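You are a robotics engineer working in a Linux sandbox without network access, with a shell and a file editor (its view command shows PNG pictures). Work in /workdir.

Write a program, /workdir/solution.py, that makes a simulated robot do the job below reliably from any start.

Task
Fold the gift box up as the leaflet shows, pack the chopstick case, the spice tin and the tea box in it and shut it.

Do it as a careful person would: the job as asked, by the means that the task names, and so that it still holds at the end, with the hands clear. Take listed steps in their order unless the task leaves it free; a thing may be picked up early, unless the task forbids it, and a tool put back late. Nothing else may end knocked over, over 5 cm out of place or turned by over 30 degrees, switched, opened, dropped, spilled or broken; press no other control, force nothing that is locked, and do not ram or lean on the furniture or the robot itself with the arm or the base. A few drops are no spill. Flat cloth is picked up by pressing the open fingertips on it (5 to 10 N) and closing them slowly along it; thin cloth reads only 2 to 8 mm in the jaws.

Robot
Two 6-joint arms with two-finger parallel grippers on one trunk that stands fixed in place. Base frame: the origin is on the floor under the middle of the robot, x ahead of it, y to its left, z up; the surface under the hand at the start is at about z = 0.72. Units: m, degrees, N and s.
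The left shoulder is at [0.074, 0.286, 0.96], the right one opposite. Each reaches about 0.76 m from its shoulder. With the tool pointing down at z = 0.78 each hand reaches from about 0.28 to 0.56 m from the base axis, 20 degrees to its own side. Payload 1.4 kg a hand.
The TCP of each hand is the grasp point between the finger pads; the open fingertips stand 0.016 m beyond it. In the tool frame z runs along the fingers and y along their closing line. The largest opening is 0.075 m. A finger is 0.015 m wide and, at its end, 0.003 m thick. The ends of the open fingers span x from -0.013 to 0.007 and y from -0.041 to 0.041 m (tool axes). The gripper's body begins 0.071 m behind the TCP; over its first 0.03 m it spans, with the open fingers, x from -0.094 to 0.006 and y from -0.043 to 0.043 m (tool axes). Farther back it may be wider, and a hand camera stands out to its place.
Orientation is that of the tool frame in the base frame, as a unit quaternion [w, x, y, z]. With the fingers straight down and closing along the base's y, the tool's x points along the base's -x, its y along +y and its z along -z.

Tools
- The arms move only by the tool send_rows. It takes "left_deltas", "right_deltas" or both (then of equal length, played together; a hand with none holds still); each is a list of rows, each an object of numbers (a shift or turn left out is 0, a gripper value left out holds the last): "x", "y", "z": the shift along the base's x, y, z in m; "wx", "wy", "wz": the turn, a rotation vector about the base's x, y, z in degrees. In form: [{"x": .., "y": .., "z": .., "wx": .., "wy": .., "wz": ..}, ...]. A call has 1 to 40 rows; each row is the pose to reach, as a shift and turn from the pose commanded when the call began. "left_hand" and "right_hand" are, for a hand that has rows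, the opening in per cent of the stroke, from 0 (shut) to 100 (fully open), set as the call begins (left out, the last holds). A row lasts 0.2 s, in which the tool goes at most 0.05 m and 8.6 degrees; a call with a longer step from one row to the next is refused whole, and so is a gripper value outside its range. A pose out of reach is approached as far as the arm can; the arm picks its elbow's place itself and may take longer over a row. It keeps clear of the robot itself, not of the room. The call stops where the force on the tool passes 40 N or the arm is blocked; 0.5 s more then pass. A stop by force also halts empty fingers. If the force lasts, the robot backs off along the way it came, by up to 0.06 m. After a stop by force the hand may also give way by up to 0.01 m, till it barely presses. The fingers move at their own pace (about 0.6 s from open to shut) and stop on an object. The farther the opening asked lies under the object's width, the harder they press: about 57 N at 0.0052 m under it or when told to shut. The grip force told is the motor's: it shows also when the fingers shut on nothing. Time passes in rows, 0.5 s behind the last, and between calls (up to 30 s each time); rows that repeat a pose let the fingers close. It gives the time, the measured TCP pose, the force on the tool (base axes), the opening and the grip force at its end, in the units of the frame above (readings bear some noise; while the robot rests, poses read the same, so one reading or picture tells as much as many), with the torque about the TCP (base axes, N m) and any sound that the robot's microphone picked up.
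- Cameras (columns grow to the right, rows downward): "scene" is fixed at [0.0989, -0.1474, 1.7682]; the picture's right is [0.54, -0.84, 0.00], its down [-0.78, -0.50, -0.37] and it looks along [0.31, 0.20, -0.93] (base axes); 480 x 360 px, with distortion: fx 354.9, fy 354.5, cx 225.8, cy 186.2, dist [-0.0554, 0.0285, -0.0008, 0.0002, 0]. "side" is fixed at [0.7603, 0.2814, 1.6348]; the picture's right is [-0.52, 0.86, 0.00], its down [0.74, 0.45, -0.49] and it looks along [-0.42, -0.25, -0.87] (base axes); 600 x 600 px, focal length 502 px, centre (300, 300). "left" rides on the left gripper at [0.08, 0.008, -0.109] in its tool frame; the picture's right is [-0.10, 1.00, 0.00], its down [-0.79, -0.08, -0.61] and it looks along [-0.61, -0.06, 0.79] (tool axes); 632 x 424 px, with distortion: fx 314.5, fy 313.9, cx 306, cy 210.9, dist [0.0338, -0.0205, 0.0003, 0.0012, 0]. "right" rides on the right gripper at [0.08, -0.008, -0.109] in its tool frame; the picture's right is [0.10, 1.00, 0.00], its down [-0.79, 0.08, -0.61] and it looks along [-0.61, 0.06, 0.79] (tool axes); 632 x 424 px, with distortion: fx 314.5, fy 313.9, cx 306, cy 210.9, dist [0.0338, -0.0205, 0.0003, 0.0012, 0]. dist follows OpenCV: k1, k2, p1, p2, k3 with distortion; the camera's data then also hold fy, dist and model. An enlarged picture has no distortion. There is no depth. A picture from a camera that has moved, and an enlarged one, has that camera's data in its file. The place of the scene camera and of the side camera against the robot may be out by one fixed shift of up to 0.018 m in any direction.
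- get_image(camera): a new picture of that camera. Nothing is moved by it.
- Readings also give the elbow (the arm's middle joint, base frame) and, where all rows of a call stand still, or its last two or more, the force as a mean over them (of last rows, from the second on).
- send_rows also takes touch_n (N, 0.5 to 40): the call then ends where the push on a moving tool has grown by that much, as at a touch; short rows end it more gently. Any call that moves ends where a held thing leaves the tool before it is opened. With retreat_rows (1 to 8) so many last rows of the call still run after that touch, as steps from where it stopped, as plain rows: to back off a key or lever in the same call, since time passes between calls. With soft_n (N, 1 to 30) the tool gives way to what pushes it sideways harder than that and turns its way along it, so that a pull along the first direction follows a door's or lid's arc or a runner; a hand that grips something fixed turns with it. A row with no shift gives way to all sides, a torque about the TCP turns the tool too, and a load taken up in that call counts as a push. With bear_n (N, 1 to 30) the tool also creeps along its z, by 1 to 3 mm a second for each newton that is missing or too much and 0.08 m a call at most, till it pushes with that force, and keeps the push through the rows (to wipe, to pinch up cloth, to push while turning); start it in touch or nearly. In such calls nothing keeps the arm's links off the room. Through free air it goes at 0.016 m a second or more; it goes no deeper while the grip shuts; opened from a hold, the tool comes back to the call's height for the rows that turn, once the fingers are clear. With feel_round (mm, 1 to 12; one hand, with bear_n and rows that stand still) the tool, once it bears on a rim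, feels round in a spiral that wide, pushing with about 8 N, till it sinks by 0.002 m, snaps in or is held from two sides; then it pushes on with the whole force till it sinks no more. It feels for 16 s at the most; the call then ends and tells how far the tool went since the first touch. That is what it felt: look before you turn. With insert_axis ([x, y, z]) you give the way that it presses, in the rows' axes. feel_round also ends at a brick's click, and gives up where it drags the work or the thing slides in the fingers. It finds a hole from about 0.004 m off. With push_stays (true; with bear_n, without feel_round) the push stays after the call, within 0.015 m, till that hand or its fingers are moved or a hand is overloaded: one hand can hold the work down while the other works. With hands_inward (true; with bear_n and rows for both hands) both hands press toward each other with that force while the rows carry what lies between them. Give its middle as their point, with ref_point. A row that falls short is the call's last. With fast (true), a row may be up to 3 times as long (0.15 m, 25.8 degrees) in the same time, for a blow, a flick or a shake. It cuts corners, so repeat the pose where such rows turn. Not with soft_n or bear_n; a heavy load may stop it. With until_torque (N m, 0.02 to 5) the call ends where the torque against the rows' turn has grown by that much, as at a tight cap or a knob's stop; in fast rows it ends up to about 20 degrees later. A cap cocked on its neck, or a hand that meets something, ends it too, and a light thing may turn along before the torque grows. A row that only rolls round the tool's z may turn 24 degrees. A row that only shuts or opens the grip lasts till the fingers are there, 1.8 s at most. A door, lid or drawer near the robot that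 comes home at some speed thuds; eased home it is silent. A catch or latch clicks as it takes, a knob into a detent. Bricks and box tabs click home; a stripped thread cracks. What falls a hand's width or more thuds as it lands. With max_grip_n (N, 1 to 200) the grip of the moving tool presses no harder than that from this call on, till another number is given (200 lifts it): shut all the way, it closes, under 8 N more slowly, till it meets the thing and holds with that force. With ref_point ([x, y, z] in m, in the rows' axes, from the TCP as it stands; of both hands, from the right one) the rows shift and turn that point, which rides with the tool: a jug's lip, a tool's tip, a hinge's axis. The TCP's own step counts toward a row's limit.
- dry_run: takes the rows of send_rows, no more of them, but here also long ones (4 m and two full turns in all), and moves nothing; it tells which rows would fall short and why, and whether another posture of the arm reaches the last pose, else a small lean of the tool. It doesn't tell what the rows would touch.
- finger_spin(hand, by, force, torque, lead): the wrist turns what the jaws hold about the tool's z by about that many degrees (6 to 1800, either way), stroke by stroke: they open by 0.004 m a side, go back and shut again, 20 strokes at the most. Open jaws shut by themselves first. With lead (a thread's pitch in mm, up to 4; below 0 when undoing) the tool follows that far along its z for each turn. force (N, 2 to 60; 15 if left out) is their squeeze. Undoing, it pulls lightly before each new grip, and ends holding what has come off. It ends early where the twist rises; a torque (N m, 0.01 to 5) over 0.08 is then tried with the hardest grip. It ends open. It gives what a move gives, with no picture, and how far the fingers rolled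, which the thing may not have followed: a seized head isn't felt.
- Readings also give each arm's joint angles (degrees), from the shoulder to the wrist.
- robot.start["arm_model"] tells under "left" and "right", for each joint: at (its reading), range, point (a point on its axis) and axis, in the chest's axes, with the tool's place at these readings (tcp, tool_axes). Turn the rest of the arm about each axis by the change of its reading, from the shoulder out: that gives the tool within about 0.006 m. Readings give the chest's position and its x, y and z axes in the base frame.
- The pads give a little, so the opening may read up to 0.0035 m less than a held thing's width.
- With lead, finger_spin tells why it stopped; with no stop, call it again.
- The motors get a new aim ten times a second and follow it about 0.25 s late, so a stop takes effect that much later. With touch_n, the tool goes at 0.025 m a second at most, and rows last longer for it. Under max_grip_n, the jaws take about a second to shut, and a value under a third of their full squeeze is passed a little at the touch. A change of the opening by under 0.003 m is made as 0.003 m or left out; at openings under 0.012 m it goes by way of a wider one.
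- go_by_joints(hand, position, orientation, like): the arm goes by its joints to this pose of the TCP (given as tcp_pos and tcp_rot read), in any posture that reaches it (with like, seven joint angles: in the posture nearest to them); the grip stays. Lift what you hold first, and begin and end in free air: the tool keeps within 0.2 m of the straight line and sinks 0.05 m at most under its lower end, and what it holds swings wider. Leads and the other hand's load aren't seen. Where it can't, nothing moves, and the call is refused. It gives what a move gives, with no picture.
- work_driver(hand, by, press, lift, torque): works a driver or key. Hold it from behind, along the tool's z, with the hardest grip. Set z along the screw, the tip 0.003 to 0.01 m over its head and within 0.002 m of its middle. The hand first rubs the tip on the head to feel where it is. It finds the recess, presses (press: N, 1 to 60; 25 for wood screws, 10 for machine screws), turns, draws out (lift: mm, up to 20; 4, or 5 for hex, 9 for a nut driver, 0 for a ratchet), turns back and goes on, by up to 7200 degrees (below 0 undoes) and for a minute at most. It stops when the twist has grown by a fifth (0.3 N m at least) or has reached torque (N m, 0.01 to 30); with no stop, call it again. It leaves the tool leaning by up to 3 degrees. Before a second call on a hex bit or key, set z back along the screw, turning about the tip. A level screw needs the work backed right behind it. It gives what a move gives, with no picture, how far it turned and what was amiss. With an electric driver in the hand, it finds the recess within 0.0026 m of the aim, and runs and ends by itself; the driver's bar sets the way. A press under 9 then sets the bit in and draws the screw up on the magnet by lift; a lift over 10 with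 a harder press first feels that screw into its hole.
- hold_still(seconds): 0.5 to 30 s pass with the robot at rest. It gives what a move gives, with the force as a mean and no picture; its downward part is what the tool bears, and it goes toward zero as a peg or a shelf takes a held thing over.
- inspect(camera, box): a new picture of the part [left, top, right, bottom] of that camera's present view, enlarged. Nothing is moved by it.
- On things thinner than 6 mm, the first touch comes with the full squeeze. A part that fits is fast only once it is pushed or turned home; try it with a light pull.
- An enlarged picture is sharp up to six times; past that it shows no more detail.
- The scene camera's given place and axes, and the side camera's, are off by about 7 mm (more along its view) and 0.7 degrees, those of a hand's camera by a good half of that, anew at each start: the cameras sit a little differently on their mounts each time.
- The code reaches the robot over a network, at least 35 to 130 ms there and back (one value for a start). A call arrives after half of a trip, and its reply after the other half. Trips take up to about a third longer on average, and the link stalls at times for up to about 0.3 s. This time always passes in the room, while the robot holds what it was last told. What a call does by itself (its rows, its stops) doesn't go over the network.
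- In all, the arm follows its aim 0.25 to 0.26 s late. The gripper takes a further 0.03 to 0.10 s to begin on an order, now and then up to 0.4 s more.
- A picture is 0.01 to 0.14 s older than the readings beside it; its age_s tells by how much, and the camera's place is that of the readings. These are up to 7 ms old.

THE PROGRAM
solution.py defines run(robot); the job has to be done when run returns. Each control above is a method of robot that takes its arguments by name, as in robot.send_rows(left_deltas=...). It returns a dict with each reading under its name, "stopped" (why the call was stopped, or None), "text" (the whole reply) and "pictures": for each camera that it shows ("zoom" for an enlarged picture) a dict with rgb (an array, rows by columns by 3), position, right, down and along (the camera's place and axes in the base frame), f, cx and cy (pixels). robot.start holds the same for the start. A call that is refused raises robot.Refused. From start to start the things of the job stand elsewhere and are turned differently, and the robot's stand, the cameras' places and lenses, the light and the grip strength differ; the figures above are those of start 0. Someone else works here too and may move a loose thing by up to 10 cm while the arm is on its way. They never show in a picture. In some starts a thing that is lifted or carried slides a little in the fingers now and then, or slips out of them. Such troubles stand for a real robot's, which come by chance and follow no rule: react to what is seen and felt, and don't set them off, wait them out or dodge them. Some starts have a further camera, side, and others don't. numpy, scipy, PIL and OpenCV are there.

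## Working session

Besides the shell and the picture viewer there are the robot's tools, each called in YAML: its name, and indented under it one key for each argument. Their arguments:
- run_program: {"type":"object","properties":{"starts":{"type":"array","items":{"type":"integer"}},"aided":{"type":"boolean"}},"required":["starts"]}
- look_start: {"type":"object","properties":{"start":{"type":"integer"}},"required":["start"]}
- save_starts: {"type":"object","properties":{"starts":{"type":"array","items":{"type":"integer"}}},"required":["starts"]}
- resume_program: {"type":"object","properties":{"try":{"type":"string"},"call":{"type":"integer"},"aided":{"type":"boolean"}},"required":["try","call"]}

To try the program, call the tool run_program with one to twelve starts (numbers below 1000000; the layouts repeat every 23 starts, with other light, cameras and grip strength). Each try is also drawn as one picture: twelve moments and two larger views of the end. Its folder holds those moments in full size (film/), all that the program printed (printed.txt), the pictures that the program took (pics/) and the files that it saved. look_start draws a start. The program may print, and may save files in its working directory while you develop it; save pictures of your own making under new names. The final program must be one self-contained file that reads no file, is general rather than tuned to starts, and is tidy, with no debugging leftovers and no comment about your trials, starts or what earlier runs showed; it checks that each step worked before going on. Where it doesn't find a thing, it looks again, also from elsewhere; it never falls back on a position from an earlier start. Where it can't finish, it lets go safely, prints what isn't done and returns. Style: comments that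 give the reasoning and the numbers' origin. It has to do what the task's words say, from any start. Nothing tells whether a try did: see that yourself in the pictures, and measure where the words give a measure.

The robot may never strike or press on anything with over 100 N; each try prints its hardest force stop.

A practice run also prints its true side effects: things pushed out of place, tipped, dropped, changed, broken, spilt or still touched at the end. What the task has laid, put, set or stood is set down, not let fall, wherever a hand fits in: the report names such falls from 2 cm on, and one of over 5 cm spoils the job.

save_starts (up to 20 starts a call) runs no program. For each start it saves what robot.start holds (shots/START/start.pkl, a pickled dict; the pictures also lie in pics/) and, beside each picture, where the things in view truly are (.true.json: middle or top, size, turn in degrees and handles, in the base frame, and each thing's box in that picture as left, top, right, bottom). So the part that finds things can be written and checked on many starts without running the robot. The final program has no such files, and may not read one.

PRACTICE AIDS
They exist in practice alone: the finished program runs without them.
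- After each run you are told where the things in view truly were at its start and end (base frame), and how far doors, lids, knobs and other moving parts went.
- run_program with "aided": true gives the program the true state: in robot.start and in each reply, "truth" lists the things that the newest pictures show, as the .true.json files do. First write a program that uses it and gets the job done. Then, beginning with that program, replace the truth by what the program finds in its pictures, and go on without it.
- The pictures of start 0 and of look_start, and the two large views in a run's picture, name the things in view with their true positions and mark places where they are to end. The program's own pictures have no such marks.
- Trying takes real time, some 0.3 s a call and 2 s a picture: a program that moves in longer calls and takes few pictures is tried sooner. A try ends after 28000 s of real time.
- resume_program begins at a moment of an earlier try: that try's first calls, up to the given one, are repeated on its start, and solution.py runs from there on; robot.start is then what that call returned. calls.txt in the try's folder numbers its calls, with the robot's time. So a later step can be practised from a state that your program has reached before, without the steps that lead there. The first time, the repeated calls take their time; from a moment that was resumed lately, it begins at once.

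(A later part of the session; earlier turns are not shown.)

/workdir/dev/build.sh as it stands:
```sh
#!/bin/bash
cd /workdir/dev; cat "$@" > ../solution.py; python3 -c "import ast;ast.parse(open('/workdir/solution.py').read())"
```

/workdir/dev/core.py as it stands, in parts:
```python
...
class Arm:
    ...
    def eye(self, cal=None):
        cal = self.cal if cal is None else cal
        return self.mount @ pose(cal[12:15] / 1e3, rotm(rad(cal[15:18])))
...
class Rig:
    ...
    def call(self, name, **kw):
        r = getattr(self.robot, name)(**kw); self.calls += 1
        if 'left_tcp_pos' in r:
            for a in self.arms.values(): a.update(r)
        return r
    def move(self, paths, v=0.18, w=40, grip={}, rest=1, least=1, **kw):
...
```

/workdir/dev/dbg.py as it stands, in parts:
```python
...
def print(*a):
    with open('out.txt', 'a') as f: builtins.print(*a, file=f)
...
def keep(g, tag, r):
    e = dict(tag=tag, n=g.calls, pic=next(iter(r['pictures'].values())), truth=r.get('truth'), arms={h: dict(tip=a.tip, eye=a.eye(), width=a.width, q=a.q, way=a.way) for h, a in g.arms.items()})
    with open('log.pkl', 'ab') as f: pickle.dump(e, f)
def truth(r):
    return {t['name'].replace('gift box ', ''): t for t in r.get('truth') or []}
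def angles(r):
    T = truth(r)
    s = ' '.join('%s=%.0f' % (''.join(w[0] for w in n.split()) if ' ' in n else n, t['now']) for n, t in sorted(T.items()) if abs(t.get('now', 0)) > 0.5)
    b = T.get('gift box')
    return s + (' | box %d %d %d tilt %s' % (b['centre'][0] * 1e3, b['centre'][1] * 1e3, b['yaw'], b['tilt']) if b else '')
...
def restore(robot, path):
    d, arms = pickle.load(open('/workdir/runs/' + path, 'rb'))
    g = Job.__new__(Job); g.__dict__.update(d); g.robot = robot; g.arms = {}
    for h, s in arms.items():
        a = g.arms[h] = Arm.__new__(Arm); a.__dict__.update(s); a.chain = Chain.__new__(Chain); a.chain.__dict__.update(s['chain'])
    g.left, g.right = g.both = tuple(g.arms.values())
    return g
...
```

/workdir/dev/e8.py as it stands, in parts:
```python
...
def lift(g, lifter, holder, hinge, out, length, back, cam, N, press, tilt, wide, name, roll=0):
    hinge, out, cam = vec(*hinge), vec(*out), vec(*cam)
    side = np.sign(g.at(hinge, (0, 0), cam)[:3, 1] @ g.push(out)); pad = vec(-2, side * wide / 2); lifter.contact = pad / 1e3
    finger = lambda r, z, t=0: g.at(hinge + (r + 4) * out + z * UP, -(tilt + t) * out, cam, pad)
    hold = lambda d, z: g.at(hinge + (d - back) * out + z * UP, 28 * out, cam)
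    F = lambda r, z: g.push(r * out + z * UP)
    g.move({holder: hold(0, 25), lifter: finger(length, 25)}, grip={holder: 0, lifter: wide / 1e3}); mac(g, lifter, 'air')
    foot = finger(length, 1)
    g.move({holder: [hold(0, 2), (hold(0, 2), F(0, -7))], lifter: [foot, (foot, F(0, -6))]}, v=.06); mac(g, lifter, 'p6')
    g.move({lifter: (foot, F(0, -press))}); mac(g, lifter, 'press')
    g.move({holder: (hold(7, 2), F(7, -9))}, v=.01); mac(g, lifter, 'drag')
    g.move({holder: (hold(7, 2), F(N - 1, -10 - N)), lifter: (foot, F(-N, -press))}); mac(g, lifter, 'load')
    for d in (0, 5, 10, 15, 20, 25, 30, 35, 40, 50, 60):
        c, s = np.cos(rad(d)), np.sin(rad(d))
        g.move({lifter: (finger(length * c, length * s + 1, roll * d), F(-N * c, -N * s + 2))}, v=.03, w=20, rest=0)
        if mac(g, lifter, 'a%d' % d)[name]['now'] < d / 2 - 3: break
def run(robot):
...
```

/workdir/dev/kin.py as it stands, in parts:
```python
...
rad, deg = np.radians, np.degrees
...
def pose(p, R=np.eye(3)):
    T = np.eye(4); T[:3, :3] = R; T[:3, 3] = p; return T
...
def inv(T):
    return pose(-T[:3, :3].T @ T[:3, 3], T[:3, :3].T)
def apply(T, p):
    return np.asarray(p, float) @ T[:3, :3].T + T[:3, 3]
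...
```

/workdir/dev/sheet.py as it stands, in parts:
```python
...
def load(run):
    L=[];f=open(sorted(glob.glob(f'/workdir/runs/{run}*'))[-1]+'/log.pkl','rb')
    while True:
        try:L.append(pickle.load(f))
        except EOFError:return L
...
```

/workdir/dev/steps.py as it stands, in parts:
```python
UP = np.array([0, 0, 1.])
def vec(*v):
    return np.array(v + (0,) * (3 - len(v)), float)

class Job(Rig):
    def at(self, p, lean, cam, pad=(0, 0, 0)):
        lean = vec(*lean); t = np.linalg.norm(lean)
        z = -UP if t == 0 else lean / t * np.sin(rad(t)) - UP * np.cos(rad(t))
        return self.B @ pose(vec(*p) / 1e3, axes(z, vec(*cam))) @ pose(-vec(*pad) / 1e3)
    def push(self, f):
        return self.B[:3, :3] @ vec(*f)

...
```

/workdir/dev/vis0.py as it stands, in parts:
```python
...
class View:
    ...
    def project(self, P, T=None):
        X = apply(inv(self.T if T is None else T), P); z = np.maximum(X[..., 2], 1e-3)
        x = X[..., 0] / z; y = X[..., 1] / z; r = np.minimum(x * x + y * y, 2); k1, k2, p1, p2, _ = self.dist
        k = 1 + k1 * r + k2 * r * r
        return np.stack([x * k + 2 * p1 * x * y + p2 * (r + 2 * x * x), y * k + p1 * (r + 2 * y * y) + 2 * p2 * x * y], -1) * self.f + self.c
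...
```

```bash
cd /workdir; cat shots/*/pics/*.true.json | grep -o '"name": "gift[^"]*"' | sort | uniq -c | grep -i -E "tuck|lid|wing"; python3 - <<'E'
import json,glob
seen=set()
for f in glob.glob('/workdir/shots/4/pics/*.true.json'):
    d=json.load(open(f)); d=d if isinstance(d,list) else d.get('things',d)
    for t in d:
        if t['name'] not in seen and any(k in t['name'] for k in ('tuck','right','lid','front wall')): seen.add(t['name']); print({k:v for k,v in t.items() if k not in ('box',)})
E
```

```text
     64 "name": "gift box left lid wing"
     64 "name": "gift box lid"
     84 "name": "gift box right lid wing"
     60 "name": "gift box tuck flap"
{'name': 'gift box right inner wall', 'centre': [0.332, -0.119, 0.721], 'handles': [[0.332, -0.142, 0.721]], 'moves': 'turns', 'axis': [-1.0, 0.0, 0.0], 'pivot': [0.332, -0.089, 0.721], 'now': 0.0, 'shut_open': [90.0, 0.0]}
{'name': 'gift box right wall top', 'centre': [0.332, -0.087, 0.721], 'moves': 'turns', 'axis': [-1.0, 0.0, 0.0], 'pivot': [0.332, -0.084, 0.721], 'now': 0.0, 'shut_open': [90.0, 0.0]}
{'name': 'gift box right outer wall', 'centre': [0.332, -0.053, 0.721], 'moves': 'turns', 'axis': [-1.0, 0.0, 0.0], 'pivot': [0.332, -0.022, 0.721], 'now': -0.0, 'shut_open': [90.0, 0.0]}
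{'name': 'gift box right front ear', 'centre': [0.247, -0.044, 0.721], 'handles': [[0.25, -0.063, 0.721]], 'moves': 'turns', 'axis': [-1.0, 0.0, 0.0], 'pivot': [0.245, -0.019, 0.721], 'now': -0.0, 'shut_open': [90.0, 0.0]}
{'name': 'gift box right back ear', 'centre': [0.417, -0.045, 0.721], 'handles': [[0.413, -0.064, 0.721]], 'moves': 'turns', 'axis': [-1.0, 0.0, 0.0], 'pivot': [0.42, -0.02, 0.721], 'now': 0.0, 'shut_open': [90.0, 0.0]}
{'name': 'gift box front wall', 'centre': [0.246, 0.069, 0.721], 'moves': 'turns', 'axis': [0.0, 1.0, 0.0], 'pivot': [0.276, 0.069, 0.721], 'now': 0.0, 'shut_open': [90.0, 0.0]}
```

resume_program:
  try: "024_start4"
  call: 60
  aided: true

```text
start 4: the program ran to its end; ended at 108 s after 24 calls; force stops 0; side effects: gift box lid is still touched; picture: runs/027_start4/film.png
truly, at the start (base frame, m): gift box middle [0.332, 0.069, 0.721], turned -90.0 degrees; chopstick case middle [0.431, 0.337, 0.728], turned 170.0 degrees; gift box inside top [0.336, 0.069, 0.722], turned -90.0 degrees; spice tin middle [0.288, -0.252, 0.729], turned 9.0 degrees; tea box middle [0.471, -0.228, 0.729], turned 17.0 degrees; gift box right inner wall middle [0.332, -0.119, 0.721], turned to 0.0 degrees (shut 90.0, open 0.0); gift box right wall top middle [0.332, -0.087, 0.721], turned to 0.0 degrees (shut 90.0, open 0.0); gift box right outer wall middle [0.332, -0.053, 0.721], turned to -0.0 degrees (shut 90.0, open 0.0); gift box left outer wall middle [0.333, 0.191, 0.721], turned to -0.0 degrees (shut 90.0, open 0.0); gift box left back ear middle [0.418, 0.182, 0.721], turned to 0.0 degrees (shut 90.0, open 0.0); gift box back wall middle [0.419, 0.068, 0.721], turned to -0.0 degrees (shut 90.0, open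 0.0); gift box right front ear middle [0.247, -0.044, 0.721], turned to -0.0 degrees (shut 90.0, open 0.0); gift box left wall top middle [0.333, 0.224, 0.721], turned to 0.0 degrees (shut 90.0, open 0.0); gift box right back ear middle [0.417, -0.045, 0.721], turned to 0.0 degrees (shut 90.0, open 0.0); gift box left front ear middle [0.247, 0.182, 0.721], turned to -0.0 degrees (shut 90.0, open 0.0); gift box front wall middle [0.246, 0.069, 0.721], turned to 0.0 degrees (shut 90.0, open 0.0)
truly, at the end (base frame, m): gift box middle [0.391, -0.029, 0.721], turned -3.0 degrees; chopstick case middle [0.431, 0.337, 0.728], turned 170.0 degrees; gift box inside top [0.392, -0.025, 0.722], turned -3.0 degrees; spice tin middle [0.288, -0.252, 0.729], turned 9.0 degrees; tea box middle [0.471, -0.228, 0.729], turned 17.0 degrees; gift box lid middle [0.401, 0.144, 0.721], turned to 0.0 degrees (shut 90.0, open 0.0); gift box back wall middle [0.396, 0.058, 0.721], turned to -0.0 degrees (shut 90.0, open 0.0); gift box tuck flap middle [0.405, 0.226, 0.726], turned to 9.3 degrees (shut 90.0, open 0.0); gift box right lid wing middle [0.507, 0.139, 0.721], turned to 0.1 degrees (shut 90.0, open 0.0); gift box left lid wing middle [0.295, 0.151, 0.721], turned to 0.1 degrees (shut 90.0, open 0.0); gift box right back ear middle [0.509, 0.05, 0.721], turned to 0.1 degrees (shut 90.0, open 0.0); gift box left back ear middle [0.283, 0.062, 0.721], turned to 0.0 degrees (shut 90.0, open 0.0); gift box right outer wall middle [0.513, -0.036, 0.721], turned to 0.0 degrees (shut 90.0, open 0.0); gift box left outer wall middle [0.269, -0.022, 0.721], turned to -0.0 degrees (shut 90.0, open 0.0); gift box right wall top middle [0.546, -0.038, 0.721], turned to -0.1 degrees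 (shut 90.0, open 0.0); gift box left wall top middle [0.236, -0.02, 0.721], turned to 0.0 degrees (shut 90.0, open 0.0)
truly, parts that move: gift box right inner wall turns from 90 (shut) to 0 (open) degrees: 0 at the start, 0 to 0.1 on the way, 0.1 at the end; gift box right wall top turns from 90 (shut) to 0 (open) degrees: 0 at the start, -0.1 to 0 on the way, -0.1 at the end; gift box right outer wall turns from 90 (shut) to 0 (open) degrees: -0 at the start, -0 to -0 on the way, 0 at the end; gift box left outer wall turns from 90 (shut) to 0 (open) degrees: -0 at the start, -0 to -0 on the way, -0 at the end; gift box left back ear turns from 90 (shut) to 0 (open) degrees: 0 at the start, 0 to 0 on the way, 0 at the end; gift box back wall turns from 90 (shut) to 0 (open) degrees: -0 at the start, -0 to -0 on the way, -0 at the end; gift box right front ear turns from 90 (shut) to 0 (open) degrees: -0 at the start, -0 to -0 on the way, 0 at the end; gift box left wall top turns from 90 (shut) to 0 (open) degrees: 0 at the start, 0 to 0 on the way, 0 at the end
```

```bash
cd /workdir; dev/last 4 380
```

```text
027_start4
   #62 air [  1.  287.8  24.1] e [ 0.6  1.1 -0.9] z [ 0.1 -6.1] F [-5.6  0.1  0.5]  | box 391 -31 -3 tilt 0
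   #64 p6 [ -2.8 286.6  -2. ] e [-3.  -0.2 -2.9] z [-0.5 -6.3] F [3.1 1.1 7.9]  | box 391 -31 -3 tilt 0
   #66 press [ -3.9 287.   -2.2] e [-4.1  0.3 -3.2] z [-0.6 -6.1] F [-2.2  1.4 25.3]  | box 391 -31 -3 tilt 0
   #68 drag [ -3.9 287.   -2.2] e [-4.1  0.3 -3.2] z [-0.6 -6.1] F [-1.6  2.1 26.6]  | box 391 -29 -3 tilt 0
   #70 load [ -4.  285.   -2.2] e [-4.3 -1.7 -3. ] z [-0.7 -6.5] F [ 1.1  8.2 27.1]  | box 391 -29 -3 tilt 0
   #72 a0 [ -2.7 284.8  -2.3] e [-2.8 -1.9 -3.2] z [-0.5 -6.5] F [0.3 7.9 4.7]  | box 391 -29 -3 tilt 0
   #74 a5 [ -3.1 284.2   5. ] e [-3.4 -2.3 -0.6] z [-0.5 -6.5] F [ 3.   8.  -3.3] tf=10 | box 391 -29 -3 tilt 0
   #76 a10 [ -3.7 283.    9.5] e [-4.  -2.9 -1. ] z [-0.5 -6.5] F [ 4.7  6.9 -2.8] tf=13 | box 391 -29 -3 tilt 0
   #78 a15 [ -3.2 282.3  14.1] e [-3.5 -2.6 -1. ] z [-0.3 -6.6] F [ 4.5  7.7 -3. ] tf=18 | box 391 -29 -3 tilt 0
   #80 a20 [ -2.2 280.7  18.4] e [-2.5 -2.7 -1.3] z [-0.3 -6.6] F [-0.9  7.6 -2.7] tf=23 | box 391 -29 -3 tilt 0
   #82 a25 [ -3.  278.4  23. ] e [-3.2 -3.1 -1.1] z [-0.4 -6.8] F [-1.1  6.8 -1.6] tf=29 | box 391 -29 -3 tilt 0
   #84 a30 [ -2.3 274.8  26.9] e [-2.5 -4.5 -1.3] z [-0.5 -7.2] F [-0.   2.6 -3.5] tf=9 | box 391 -29 -3 tilt 0
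```

View /workdir/dev/t.png

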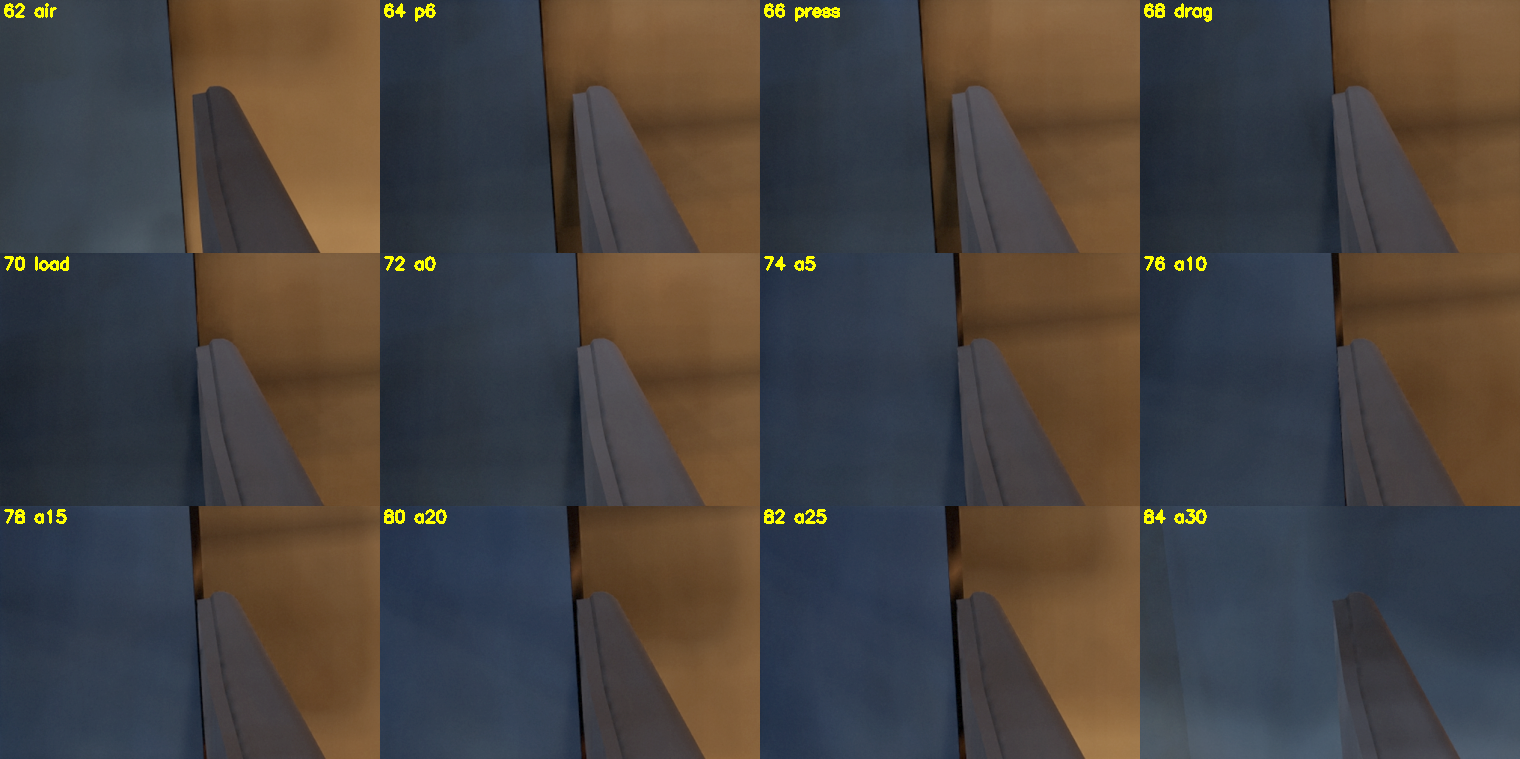

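```bash
cd /workdir/dev; sed -i 's/roll \* d), F/-roll * max(0, d - 10)), F/; s/55.2, 80, (-1, 0), 8, 24, 6, 36, .tuck flap.)/55.2, 160, (-1, 0), 9, 10, 6, 36, "tuck flap", .8)/; s/28 \* out/35 * out/' e8.py; ./build.sh kin.py vis0.py core.py steps.py dbg.py e8.py
```

```text
(no output)
```

resume_program:
  try: "024_start4"
  call: 60
  aided: true

```text
start 4: the program ran to its end; ended at 104 s after 16 calls; force stops 0; side effects: gift box back is still touched; gift box flap is still touched; picture: runs/028_start4/film.png
truly, at the start (base frame, m): gift box middle [0.332, 0.069, 0.721], turned -90.0 degrees; chopstick case middle [0.431, 0.337, 0.728], turned 170.0 degrees; gift box inside top [0.336, 0.069, 0.722], turned -90.0 degrees; spice tin middle [0.288, -0.252, 0.729], turned 9.0 degrees; tea box middle [0.471, -0.228, 0.729], turned 17.0 degrees; gift box right inner wall middle [0.332, -0.119, 0.721], turned to 0.0 degrees (shut 90.0, open 0.0); gift box right wall top middle [0.332, -0.087, 0.721], turned to 0.0 degrees (shut 90.0, open 0.0); gift box right outer wall middle [0.332, -0.053, 0.721], turned to -0.0 degrees (shut 90.0, open 0.0); gift box left outer wall middle [0.333, 0.191, 0.721], turned to -0.0 degrees (shut 90.0, open 0.0); gift box left back ear middle [0.418, 0.182, 0.721], turned to 0.0 degrees (shut 90.0, open 0.0); gift box back wall middle [0.419, 0.068, 0.721], turned to -0.0 degrees (shut 90.0, open 0.0); gift box right front ear middle [0.247, -0.044, 0.721], turned to -0.0 degrees (shut 90.0, open 0.0); gift box left wall top middle [0.333, 0.224, 0.721], turned to 0.0 degrees (shut 90.0, open 0.0); gift box right back ear middle [0.417, -0.045, 0.721], turned to 0.0 degrees (shut 90.0, open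 0.0); gift box left front ear middle [0.247, 0.182, 0.721], turned to -0.0 degrees (shut 90.0, open 0.0); gift box front wall middle [0.246, 0.069, 0.721], turned to 0.0 degrees (shut 90.0, open 0.0)
truly, at the end (base frame, m): gift box middle [0.392, -0.029, 0.721], turned -2.0 degrees; chopstick case middle [0.431, 0.337, 0.728], turned 170.0 degrees; gift box inside top [0.392, -0.025, 0.722], turned -2.0 degrees; spice tin middle [0.288, -0.252, 0.729], turned 9.0 degrees; tea box middle [0.471, -0.228, 0.729], turned 17.0 degrees; gift box tuck flap middle [0.402, 0.226, 0.732], turned to 1.1 degrees (shut 90.0, open 0.0); gift box back wall middle [0.396, 0.058, 0.721], turned to 0.0 degrees (shut 90.0, open 0.0); gift box lid middle [0.399, 0.144, 0.725], turned to 4.3 degrees (shut 90.0, open 0.0); gift box right back ear middle [0.509, 0.052, 0.721], turned to 0.1 degrees (shut 90.0, open 0.0); gift box left back ear middle [0.282, 0.061, 0.721], turned to 0.0 degrees (shut 90.0, open 0.0); gift box right outer wall middle [0.514, -0.033, 0.721], turned to 0.0 degrees (shut 90.0, open 0.0); gift box left outer wall middle [0.27, -0.024, 0.721], turned to 0.0 degrees (shut 90.0, open 0.0); gift box left lid wing middle [0.293, 0.149, 0.725], turned to 0.1 degrees (shut 90.0, open 0.0); gift box front wall middle [0.389, -0.115, 0.721], turned to 0.0 degrees (shut 90.0, open 0.0); gift box right lid wing middle [0.505, 0.141, 0.725], turned to 0.1 degrees (shut 90.0, open 0.0); gift box right wall top middle [0.547, -0.035, 0.721], turned to -0.1 degrees (shut 90.0, open 0.0)
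truly, parts that move: gift box right inner wall turns from 90 (shut) to 0 (open) degrees: 0 at the start, 0 to 0.1 on the way, 0.1 at the end; gift box right wall top turns from 90 (shut) to 0 (open) degrees: 0 at the start, -0.1 to 0 on the way, -0.1 at the end; gift box right outer wall turns from 90 (shut) to 0 (open) degrees: -0 at the start, -0 to -0 on the way, 0 at the end; gift box left outer wall turns from 90 (shut) to 0 (open) degrees: -0 at the start, -0 to -0 on the way, 0 at the end; gift box left back ear turns from 90 (shut) to 0 (open) degrees: 0 at the start, 0 to 0 on the way, 0 at the end; gift box back wall turns from 90 (shut) to 0 (open) degrees: -0 at the start, -0 to -0 on the way, 0 at the end; gift box right front ear turns from 90 (shut) to 0 (open) degrees: -0 at the start, -0 to -0 on the way, 0 at the end; gift box left wall top turns from 90 (shut) to 0 (open) degrees: 0 at the start, 0 to 0 on the way, 0 at the end
```

```bash
cd /workdir; dev/last 5 300 load a0 a1 a2 a3 a4 a5 a6
```

```text
028_start4
   #62 air [  1.  286.9  24.4] e [ 0.6  0.2 -0.6] z [ 0.2 -6.1] F [-5.8  0.1  0.6]  | box 391 -31 -3 tilt 0
   #64 p6 [ -2.5 286.4  -2.1] e [-2.7 -0.3 -3.1] z [-0.3 -6.2] F [-0.1 -0.3  7.4]  | box 391 -31 -3 tilt 0
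   #66 press [ -2.5 287.   -2.1] e [-2.7  0.3 -3.1] z [-0.2 -6.2] F [ 0.4  0.6 11.3]  | box 391 -31 -3 tilt 0
   #68 drag [ -2.5 286.7  -2.1] e [-2.7 -0.  -3.1] z [-0.3 -6.3] F [-0.7 -0.7 12.4]  | box 392 -29 -2 tilt 0
   #70 load [ -2.8 282.4  -2.1] e [-3.1 -4.2 -2.9] z [-0.3 -6.8] F [ 0.5  8.2 13.5]  | box 392 -29 -2 tilt 0
   #72 a0 [ -2.6 282.4  -2.4] e [-2.8 -4.3 -3.2] z [-0.3 -6.8] F [-0.7  7.8  3.7]  | box 392 -29 -2 tilt 0
   #74 a5 [ -2.9 282.1   5.9] e [-3.1 -4.4  0.3] z [-0.2 -6.9] F [ 3.   6.5 -2.1] lid=4 | box 392 -29 -2 tilt 0
   #76 a10 [ -3.1 281.8  10. ] e [-3.4 -4.1 -0.3] z [-0.2 -7. ] F [ 3.8  8.1 -2.3] lid=4 tf=1 | box 392 -29 -2 tilt 0
```

View /workdir/dev/t.png

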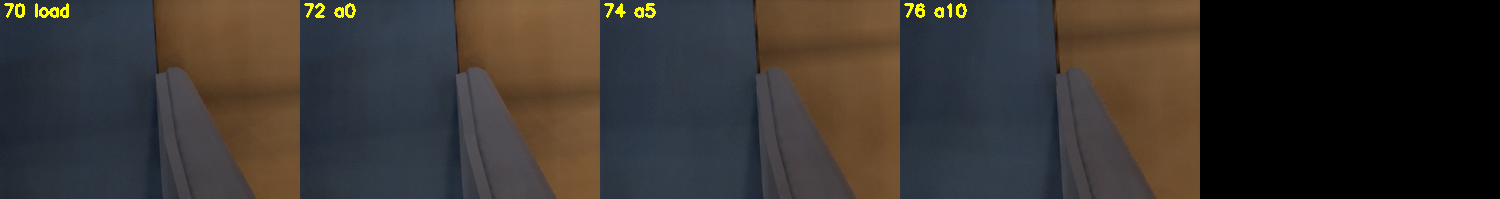

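```bash
cd /workdir/dev; sed -i "s/< d \/ 2 - 3: break/< d \/ 2 - 13: break/" e8.py; ./build.sh kin.py vis0.py core.py steps.py dbg.py e8.py
```

```text
(no output)
```

resume_program:
  try: "024_start4"
  call: 60
  aided: true

```text
start 4: the program ran to its end; ended at 112 s after 30 calls; force stops 0; side effects: gift box back is still touched; picture: runs/029_start4/film.png
truly, at the start (base frame, m): gift box middle [0.332, 0.069, 0.721], turned -90.0 degrees; chopstick case middle [0.431, 0.337, 0.728], turned 170.0 degrees; gift box inside top [0.336, 0.069, 0.722], turned -90.0 degrees; spice tin middle [0.288, -0.252, 0.729], turned 9.0 degrees; tea box middle [0.471, -0.228, 0.729], turned 17.0 degrees; gift box right inner wall middle [0.332, -0.119, 0.721], turned to 0.0 degrees (shut 90.0, open 0.0); gift box right wall top middle [0.332, -0.087, 0.721], turned to 0.0 degrees (shut 90.0, open 0.0); gift box right outer wall middle [0.332, -0.053, 0.721], turned to -0.0 degrees (shut 90.0, open 0.0); gift box left outer wall middle [0.333, 0.191, 0.721], turned to -0.0 degrees (shut 90.0, open 0.0); gift box left back ear middle [0.418, 0.182, 0.721], turned to 0.0 degrees (shut 90.0, open 0.0); gift box back wall middle [0.419, 0.068, 0.721], turned to -0.0 degrees (shut 90.0, open 0.0); gift box right front ear middle [0.247, -0.044, 0.721], turned to -0.0 degrees (shut 90.0, open 0.0); gift box left wall top middle [0.333, 0.224, 0.721], turned to 0.0 degrees (shut 90.0, open 0.0); gift box right back ear middle [0.417, -0.045, 0.721], turned to 0.0 degrees (shut 90.0, open 0.0); gift box left front ear middle [0.247, 0.182, 0.721], turned to -0.0 degrees (shut 90.0, open 0.0); gift box front wall middle [0.246, 0.069, 0.721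], turned to 0.0 degrees (shut 90.0, open 0.0)
truly, at the end (base frame, m): gift box middle [0.391, -0.029, 0.721], turned -4.0 degrees; chopstick case middle [0.431, 0.337, 0.728], turned 170.0 degrees; gift box inside top [0.391, -0.025, 0.722], turned -4.0 degrees; spice tin middle [0.288, -0.252, 0.729], turned 9.0 degrees; tea box middle [0.471, -0.228, 0.729], turned 17.0 degrees; gift box back wall middle [0.397, 0.058, 0.721], turned to 0.0 degrees (shut 90.0, open 0.0); gift box lid middle [0.403, 0.144, 0.721], turned to 0.0 degrees (shut 90.0, open 0.0); gift box tuck flap middle [0.408, 0.226, 0.723], turned to 4.5 degrees (shut 90.0, open 0.0); gift box left lid wing middle [0.297, 0.152, 0.721], turned to 0.1 degrees (shut 90.0, open 0.0); gift box left back ear middle [0.284, 0.064, 0.721], turned to 0.0 degrees (shut 90.0, open 0.0); gift box right back ear middle [0.51, 0.049, 0.721], turned to 0.1 degrees (shut 90.0, open 0.0); gift box right lid wing middle [0.508, 0.138, 0.721], turned to 0.1 degrees (shut 90.0, open 0.0); gift box left outer wall middle [0.269, -0.02, 0.721], turned to 0.0 degrees (shut 90.0, open 0.0); gift box right outer wall middle [0.513, -0.037, 0.721], turned to 0.0 degrees (shut 90.0, open 0.0); gift box front wall middle [0.385, -0.115, 0.721], turned to 0.0 degrees (shut 90.0, open 0.0); gift box left wall top middle [0.236, -0.018, 0.721], turned to 0.0 degrees (shut 90.0, open 0.0)
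truly, parts that move: gift box right inner wall turns from 90 (shut) to 0 (open) degrees: 0 at the start, 0 to 0.1 on the way, 0.1 at the end; gift box right wall top turns from 90 (shut) to 0 (open) degrees: 0 at the start, -0.1 to 0 on the way, -0.1 at the end; gift box right outer wall turns from 90 (shut) to 0 (open) degrees: -0 at the start, -0 to -0 on the way, 0 at the end; gift box left outer wall turns from 90 (shut) to 0 (open) degrees: -0 at the start, -0 to -0 on the way, 0 at the end; gift box left back ear turns from 90 (shut) to 0 (open) degrees: 0 at the start, 0 to 0 on the way, 0 at the end; gift box back wall turns from 90 (shut) to 0 (open) degrees: -0 at the start, -0 to -0 on the way, 0 at the end; gift box right front ear turns from 90 (shut) to 0 (open) degrees: -0 at the start, -0 to -0 on the way, 0 at the end; gift box left wall top turns from 90 (shut) to 0 (open) degrees: 0 at the start, 0 to 0 on the way, 0 at the end
```

```bash
cd /workdir; dev/last 5 300 a1 a2 a3 a4 a5 a6 | tail -10
```

```text
   #72 a0 [ -2.9 282.5  -2.4] e [-3.2 -4.2 -3.1] z [-0.4 -6.7] F [-0.   7.5  4.5]  | box 391 -29 -4 tilt 0
   #74 a5 [ -2.6 282.1   6.9] e [-2.9 -4.3  1.3] z [-0.2 -6.9] F [ 3.9  6.2 -2. ] lid=4 | box 391 -29 -4 tilt 0
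   #76 a10 [ -3.2 282.2   9.7] e [-3.5 -3.7 -0.6] z [-0.3 -6.9] F [ 3.5  7.9 -3.1] lid=4 tf=1 | box 391 -29 -4 tilt 0
   #78 a15 [ -2.7 282.7  15.3] e [-3.1 -2.2  0.3] z [-0.5 -3.1] F [ 0.2  8.4 -2. ] lid=5 tf=4 | box 391 -29 -4 tilt 0
   #80 a20 [ -2.3 282.5  18.8] e [-2.7 -0.9 -0.8] z [-0.5  1. ] F [-1.5  9.3 -1.1] lid=6 tf=5 | box 391 -29 -4 tilt 0
   #82 a25 [ -2.  281.6  24.5] e [-2.4  0.1  0.3] z [-0.4  5.5] F [-5.  11.2  2.3] lid=7 tf=8 | box 391 -29 -4 tilt 0
   #84 a30 [ -1.9 281.5  25.5] e [-2.4  2.2 -3. ] z [-0.8  9.6] F [-5.8 10.8  2.1] lid=7 tf=9 | box 391 -29 -4 tilt 0
   #86 a35 [ -2.4 279.9  29.4] e [-2.8  3.2 -3.2] z [-0.7 13.8] F [-5.2 11.2  3. ] lid=8 tf=11 | box 391 -29 -4 tilt 0
   #88 a40 [ -2.1 279.1  32.4] e [-2.5  5.4 -4.1] z [-0.7 18. ] F [-5.3 11.8  3.9] lid=8 tf=14 | box 391 -29 -4 tilt 0
   #90 a50 [ -0.6 236.1  27.6] e [ -0.8 -31.5 -13.9] z [ 0.6 19.8] F [-5.8  2.5  1.6] tf=4 | box 391 -29 -4 tilt 0
```

View /workdir/dev/t.png

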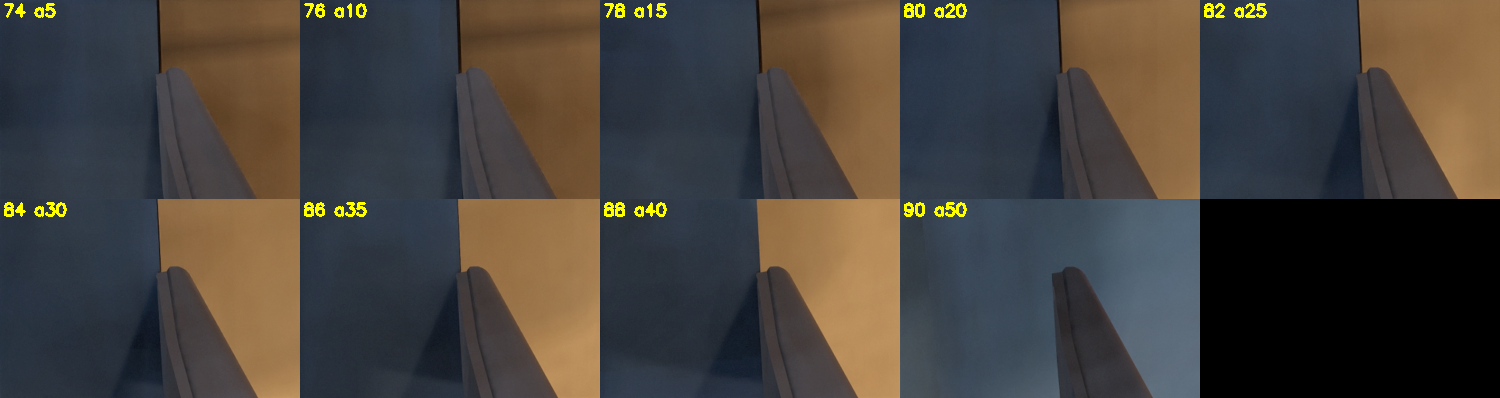

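```bash
cd /workdir/dev; sed -i 's/55.2, 160, (-1, 0), 9, 10, 6, 36, "tuck flap", .8)/55.2, 85, (-1, 0), 8, 10, 6, 36, "tuck flap", .7)/; s/35 \* out/45 * out/; s/for d in (0, 5, 10, 15, 20, 25, 30, 35, 40, 50, 60)/for d in (0, 10, 20, 25, 30, 35, 40, 45, 50, 60)/' e8.py; ./build.sh kin.py vis0.py core.py steps.py dbg.py e8.py
```

```text
(no output)
```

resume_program:
  try: "024_start4"
  call: 60
  aided: true

```text
start 4: the program ran to its end; ended at 108 s after 26 calls; force stops 0; side effects: gift box lid is still touched; picture: runs/030_start4/film.png
truly, at the start (base frame, m): gift box middle [0.332, 0.069, 0.721], turned -90.0 degrees; chopstick case middle [0.431, 0.337, 0.728], turned 170.0 degrees; gift box inside top [0.336, 0.069, 0.722], turned -90.0 degrees; spice tin middle [0.288, -0.252, 0.729], turned 9.0 degrees; tea box middle [0.471, -0.228, 0.729], turned 17.0 degrees; gift box right inner wall middle [0.332, -0.119, 0.721], turned to 0.0 degrees (shut 90.0, open 0.0); gift box right wall top middle [0.332, -0.087, 0.721], turned to 0.0 degrees (shut 90.0, open 0.0); gift box right outer wall middle [0.332, -0.053, 0.721], turned to -0.0 degrees (shut 90.0, open 0.0); gift box left outer wall middle [0.333, 0.191, 0.721], turned to -0.0 degrees (shut 90.0, open 0.0); gift box left back ear middle [0.418, 0.182, 0.721], turned to 0.0 degrees (shut 90.0, open 0.0); gift box back wall middle [0.419, 0.068, 0.721], turned to -0.0 degrees (shut 90.0, open 0.0); gift box right front ear middle [0.247, -0.044, 0.721], turned to -0.0 degrees (shut 90.0, open 0.0); gift box left wall top middle [0.333, 0.224, 0.721], turned to 0.0 degrees (shut 90.0, open 0.0); gift box right back ear middle [0.417, -0.045, 0.721], turned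 to 0.0 degrees (shut 90.0, open 0.0); gift box left front ear middle [0.247, 0.182, 0.721], turned to -0.0 degrees (shut 90.0, open 0.0); gift box front wall middle [0.246, 0.069, 0.721], turned to 0.0 degrees (shut 90.0, open 0.0)
truly, at the end (base frame, m): gift box middle [0.392, -0.029, 0.721], turned -3.0 degrees; chopstick case middle [0.431, 0.337, 0.728], turned 170.0 degrees; gift box inside top [0.392, -0.025, 0.722], turned -3.0 degrees; spice tin middle [0.288, -0.252, 0.729], turned 9.0 degrees; tea box middle [0.471, -0.228, 0.729], turned 17.0 degrees; gift box lid middle [0.401, 0.144, 0.721], turned to 0.0 degrees (shut 90.0, open 0.0); gift box back wall middle [0.397, 0.058, 0.721], turned to -0.0 degrees (shut 90.0, open 0.0); gift box tuck flap middle [0.406, 0.226, 0.726], turned to 9.4 degrees (shut 90.0, open 0.0); gift box right lid wing middle [0.507, 0.139, 0.721], turned to 0.1 degrees (shut 90.0, open 0.0); gift box left lid wing middle [0.296, 0.151, 0.721], turned to 0.1 degrees (shut 90.0, open 0.0); gift box right back ear middle [0.51, 0.05, 0.721], turned to 0.1 degrees (shut 90.0, open 0.0); gift box left back ear middle [0.284, 0.062, 0.721], turned to 0.0 degrees (shut 90.0, open 0.0); gift box right outer wall middle [0.514, -0.036, 0.721], turned to 0.0 degrees (shut 90.0, open 0.0); gift box left outer wall middle [0.27, -0.022, 0.721], turned to -0.0 degrees (shut 90.0, open 0.0); gift box right wall top middle [0.547, -0.037, 0.721], turned to -0.1 degrees (shut 90.0, open 0.0); gift box left wall top middle [0.237, -0.021, 0.721], turned to 0.0 degrees (shut 90.0, open 0.0)
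truly, parts that move: gift box right inner wall turns from 90 (shut) to 0 (open) degrees: 0 at the start, 0 to 0.1 on the way, 0.1 at the end; gift box right wall top turns from 90 (shut) to 0 (open) degrees: 0 at the start, -0.1 to 0 on the way, -0.1 at the end; gift box right outer wall turns from 90 (shut) to 0 (open) degrees: -0 at the start, -0 to -0 on the way, 0 at the end; gift box left outer wall turns from 90 (shut) to 0 (open) degrees: -0 at the start, -0 to -0 on the way, -0 at the end; gift box left back ear turns from 90 (shut) to 0 (open) degrees: 0 at the start, 0 to 0 on the way, 0 at the end; gift box back wall turns from 90 (shut) to 0 (open) degrees: -0 at the start, -0 to -0 on the way, -0 at the end; gift box right front ear turns from 90 (shut) to 0 (open) degrees: -0 at the start, -0 to -0 on the way, 0 at the end; gift box left wall top turns from 90 (shut) to 0 (open) degrees: 0 at the start, 0 to 0 on the way, 0 at the end
```

```bash
cd /workdir; dev/last 5 300 a1 a2 a3 a4 a5 a6 | tail -12 | cut -c1-200
```

```text
   #64 p6 [ -2.9 286.4  -2. ] e [-3.  -0.3 -3. ] z [-0.5 -6.1] F [2.1 1.1 7. ]  | box 391 -31 -3 tilt 0
   #66 press [ -2.9 286.4  -2. ] e [-3.  -0.3 -3. ] z [-0.5 -6.1] F [ 1.   2.4 11.1]  | box 391 -31 -3 tilt 0
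   #68 drag [ -2.9 286.4  -2. ] e [-3.  -0.3 -3. ] z [-0.5 -6.1] F [ 0.7  1.5 11.7]  | box 392 -29 -3 tilt 0
   #70 load [ -3.  284.5  -2. ] e [-3.2 -2.2 -2.8] z [-0.5 -6.4] F [ 2.6  7.6 11.8]  | box 392 -29 -3 tilt 0
   #72 a0 [ -2.7 284.5  -2.3] e [-2.9 -2.2 -3.2] z [-0.5 -6.4] F [0.5 8.2 4.2]  | box 392 -29 -3 tilt 0
   #74 a10 [ -2.6 282.5  10.9] e [-2.8 -3.3  0.5] z [-0.4 -6.6] F [-1.8  7.7 -3.6] tf=15 | box 392 -29 -3 tilt 0
   #76 a20 [ -2.1 279.   19.1] e [-2.6 -4.4 -0.3] z [-0.6 -0.4] F [-0.2  8.8 -1.9] tf=24 | box 392 -29 -3 tilt 0
   #78 a25 [ -1.7 276.7  24.3] e [-2.1 -4.9  0.6] z [-0.7  2.8] F [-0.8  6.1 -1.4] tf=30 | box 392 -29 -3 tilt 0
   #80 a30 [ -0.7 247.3  26.3] e [ -1.3 -32.1  -0.5] z [0.1 2.4] F [-5.8  0.3  2.1] tf=9 | box 392 -29 -3 tilt 0
   #82 a35 [  3.1 240.   24.2] e [  2.8 -37.   -6.1] z [0.7 3.8] F [-5.8  1.7  1.9] tf=9 | box 392 -29 -3 tilt 0
   #84 a40 [  3.5 237.9  26.3] e [  3.2 -36.3  -7.8] z [1.  7.3] F [-6.   1.9  1.7] tf=9 | box 392 -29 -3 tilt 0
   #86 a45 [  3.9 235.4  27. ] e [  3.7 -35.7 -10.8] z [ 1.1 11.1] F [-5.5  2.6  1.1] tf=9 | box 392 -29 -3 tilt 0
```

```bash
cd /workdir/dev; cat > e8.py <<'E'
Job.locate = true_locate
def mac(g, a, tag):
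    u = View(g.fixed[a.hand]).project(vec(.003), a.eye()).astype(int).tolist()
    r = g.call('inspect', camera=a.hand, box=[u[0] - 42, u[1] - 28, u[0] + 42, u[1] + 28]); keep(g, tag, r); M = g.B[:3, :3].T
    print('   #%d' % g.calls, tag, apply(inv(g.B) @ a.tip, a.contact) * 1e3, 'e', M @ (a.tip - a.wanted)[:3, 3] * 1e3, 'F', M @ a.felt, angles(r)); return truth(r)
def lift(g, lifter, holder, hinge, out, length, back, cam, hcam, N, press, tilt, pad, name, roll=0):
    hinge, out, cam = vec(*hinge), vec(*out), vec(*cam); lifter.contact = vec(*pad) / 1e3
    finger = lambda r, z, t=0: g.at(hinge + (r + 4) * out + z * UP, -(tilt + t) * out, cam, pad)
    hold = lambda d, z: g.at(hinge + (d - back) * out + z * UP, 30 * out, hcam)
    F = lambda r, z: g.push(r * out + z * UP)
    g.move({holder: hold(0, 25), lifter: finger(length + 2, 25)}, grip={holder: 0, lifter: 0})
    foot = finger(length + 2, 1)
    g.move({holder: [hold(0, 2), (hold(0, 2), F(0, -7))], lifter: [foot, (foot, F(0, -press))]}, v=.06); mac(g, lifter, 'press')
    g.move({holder: (hold(10, 2), F(7, -9))}, v=.01)
    g.move({holder: (hold(7, 2), F(N - 1, -10 - N)), lifter: (foot, F(-N, -press))}); mac(g, lifter, 'load')
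    for d in (0, 10, 20, 30, 40, 50, 60):
        c, s = np.cos(rad(d)), np.sin(rad(d))
        g.move({lifter: (finger(length * c, length * s + 1, -roll * max(0, d - 10)), F(-N * c, -N * s + 2))}, v=.03, w=20, rest=0)
        if mac(g, lifter, 'a%d' % d)[name]['now'] < d / 2 - 3: break
def run(robot):
    g = restore(robot, '024_start4/cp_side.pkl')
    lift(g, g.left, g.right, (0, 227.6), (0, 1), 55.2, 80, (-1, 0), (-1, 0), 8, 8, 0, (-2, 3), 'tuck flap')
    g.move({a: [a.wanted, pose(.05 * UP) @ a.wanted] for a in g.both})
    lift(g, g.right, g.left, (30, -56), (0, -1), 61.6, 80, (0, -1), (-1, 0), 8, 8, 25, (-9, 0), 'front wall')
E
./build.sh kin.py vis0.py core.py steps.py dbg.py e8.py
```

```text
(no output)
```

resume_program:
  try: "024_start4"
  call: 60
  aided: true

```text
start 4: the program ran to its end; ended at 119 s after 31 calls; force stops 1, the hardest at 40 N; side effects: gift box is still touched; picture: runs/031_start4/film.png
truly, at the start (base frame, m): gift box middle [0.332, 0.069, 0.721], turned -90.0 degrees; chopstick case middle [0.431, 0.337, 0.728], turned 170.0 degrees; gift box inside top [0.336, 0.069, 0.722], turned -90.0 degrees; spice tin middle [0.288, -0.252, 0.729], turned 9.0 degrees; tea box middle [0.471, -0.228, 0.729], turned 17.0 degrees; gift box right inner wall middle [0.332, -0.119, 0.721], turned to 0.0 degrees (shut 90.0, open 0.0); gift box right wall top middle [0.332, -0.087, 0.721], turned to 0.0 degrees (shut 90.0, open 0.0); gift box right outer wall middle [0.332, -0.053, 0.721], turned to -0.0 degrees (shut 90.0, open 0.0); gift box left outer wall middle [0.333, 0.191, 0.721], turned to -0.0 degrees (shut 90.0, open 0.0); gift box left back ear middle [0.418, 0.182, 0.721], turned to 0.0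 degrees (shut 90.0, open 0.0); gift box back wall middle [0.419, 0.068, 0.721], turned to -0.0 degrees (shut 90.0, open 0.0); gift box right front ear middle [0.247, -0.044, 0.721], turned to -0.0 degrees (shut 90.0, open 0.0); gift box left wall top middle [0.333, 0.224, 0.721], turned to 0.0 degrees (shut 90.0, open 0.0); gift box right back ear middle [0.417, -0.045, 0.721], turned to 0.0 degrees (shut 90.0, open 0.0); gift box left front ear middle [0.247, 0.182, 0.721], turned to -0.0 degrees (shut 90.0, open 0.0); gift box front wall middle [0.246, 0.069, 0.721], turned to 0.0 degrees (shut 90.0, open 0.0)
truly, at the end (base frame, m): gift box middle [0.393, -0.05, 0.721], turned -4.0 degrees; chopstick case middle [0.431, 0.337, 0.728], turned 170.0 degrees; gift box inside top [0.393, -0.046, 0.722], turned -4.0 degrees; spice tin middle [0.288, -0.252, 0.729], turned 9.0 degrees; tea box middle [0.471, -0.228, 0.729], turned 17.0 degrees; gift box front wall middle [0.387, -0.136, 0.721], turned to -0.0 degrees (shut 90.0, open 0.0); gift box back wall middle [0.398, 0.037, 0.721], turned to 0.0 degrees (shut 90.0, open 0.0); gift box right front ear middle [0.5, -0.142, 0.721], turned to 0.0 degrees (shut 90.0, open 0.0); gift box right outer wall middle [0.515, -0.057, 0.721], turned to 0.0 degrees (shut 90.0, open 0.0); gift box right back ear middle [0.511, 0.029, 0.721], turned to 0.1 degrees (shut 90.0, open 0.0); gift box right wall top middle [0.548, -0.059, 0.721], turned to -0.1 degrees (shut 90.0, open 0.0); gift box lid middle [0.404, 0.123, 0.721], turned to 0.0 degrees (shut 90.0, open 0.0); gift box left front ear middle [0.275, -0.128, 0.721], turned to 0.0 degrees (shut 90.0, open 0.0); gift box left back ear middle [0.285, 0.043, 0.721],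 turned to 0.0 degrees (shut 90.0, open 0.0); gift box left outer wall middle [0.271, -0.042, 0.721], turned to 0.0 degrees (shut 90.0, open 0.0); gift box right lid wing middle [0.509, 0.118, 0.721], turned to 0.1 degrees (shut 90.0, open 0.0)
truly, parts that move: gift box right inner wall turns from 90 (shut) to 0 (open) degrees: 0 at the start, 0 to 0.1 on the way, 0.1 at the end; gift box right wall top turns from 90 (shut) to 0 (open) degrees: 0 at the start, -0.1 to 0 on the way, -0.1 at the end; gift box right outer wall turns from 90 (shut) to 0 (open) degrees: -0 at the start, -0 to -0 on the way, 0 at the end; gift box left outer wall turns from 90 (shut) to 0 (open) degrees: -0 at the start, -0 to -0 on the way, 0 at the end; gift box left back ear turns from 90 (shut) to 0 (open) degrees: 0 at the start, 0 to 0 on the way, 0 at the end; gift box back wall turns from 90 (shut) to 0 (open) degrees: -0 at the start, -0 to -0 on the way, 0 at the end; gift box right front ear turns from 90 (shut) to 0 (open) degrees: -0 at the start, -0 to -0 on the way, 0 at the end; gift box left wall top turns from 90 (shut) to 0 (open) degrees: 0 at the start, 0 to 0 on the way, 0 at the end
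```

```bash
cd /workdir; dev/last 5 300 | cut -c1-200
```

```text
031_start4
   #63 press [ -3.8 290.   -2.1] e [-4.1  1.3 -3.1] F [0.4 0.2 9.3]  | box 391 -31 -3 tilt 0
   #66 load [ -3.5 287.8  -2.2] e [-3.8 -0.9 -3.2] F [-0.3  8.7 11.7]  | box 391 -31 -3 tilt 0
   #68 a0 [ -3.2 287.8  -2.5] e [-3.5  1.1 -3.5] F [-0.4  9.   4.2]  | box 391 -31 -3 tilt 0
   #70 a10 [ -3.5 284.8  12.2] e [-3.8 -1.1  1.6] F [-1.1  8.6 -3.3] tf=16 | box 391 -31 -3 tilt 0
   #72 a20 [ -2.9 282.8  19.1] e [-3.2 -0.6 -0.8] F [-0.3  8.5 -3.1] tf=24 | box 391 -31 -3 tilt 0
   #74 a30 [ -3.3 278.6  27.3] e [-3.6 -0.7 -1.3] F [-1.4  7.7 -0.9] tf=33 | box 391 -31 -3 tilt 0
   #76 a40 [ -2.8 273.5  34.3] e [-3.1 -0.3 -2.2] F [-0.3  4.9 -1. ] tf=43 | box 391 -31 -3 tilt 0
   #78 a50 [ -3.2 266.6  40.4] e [-3.5 -0.4 -2.9] F [-1.1  5.7  0. ] tf=52 | box 391 -31 -3 tilt 0
   #80 a60 [ -2.2 259.5  45.9] e [-2.5  0.3 -2.9] F [-0.2  4.   0.8] tf=62 | box 391 -31 -3 tilt 0
   ! 83 ['stops so far: 1, the hardest at 40 N', 'stopped in row 4 (right hand): the force on the tool passed its limit at 40 N (the readings are from after the stop); the commanded pose is now the me
   #84 press [  30.1 -125.6    5.6] e [ 0.6 -0.6  0.7] F [ 0.4 -0.3  0.1]  | box 391 -31 -3 tilt 0
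   ! 85 ['stops so far: 1, the hardest at 40 N']
   ! 86 ['stops so far: 1, the hardest at 40 N']
   #87 load [  29.1 -122.5    3.9] e [-0.6  1.2  2.9] F [ 0.6 -8.3 16.9]  | box 393 -50 -4 tilt 0
   ! 88 ['stops so far: 1, the hardest at 40 N']
   #89 a0 [  32.7 -109.6    9.3] e [ 3.1 12.3  8. ] F [-4.1 -4.5  1.9]  | box 393 -50 -4 tilt 0
   ! 90 ['stops so far: 1, the hardest at 40 N']
   #91 a10 [ 35.1 -82.2  25.5] e [ 6.  39.1 12.9] F [ 0.2  0.  -2.9]  | box 393 -50 -4 tilt 0
```

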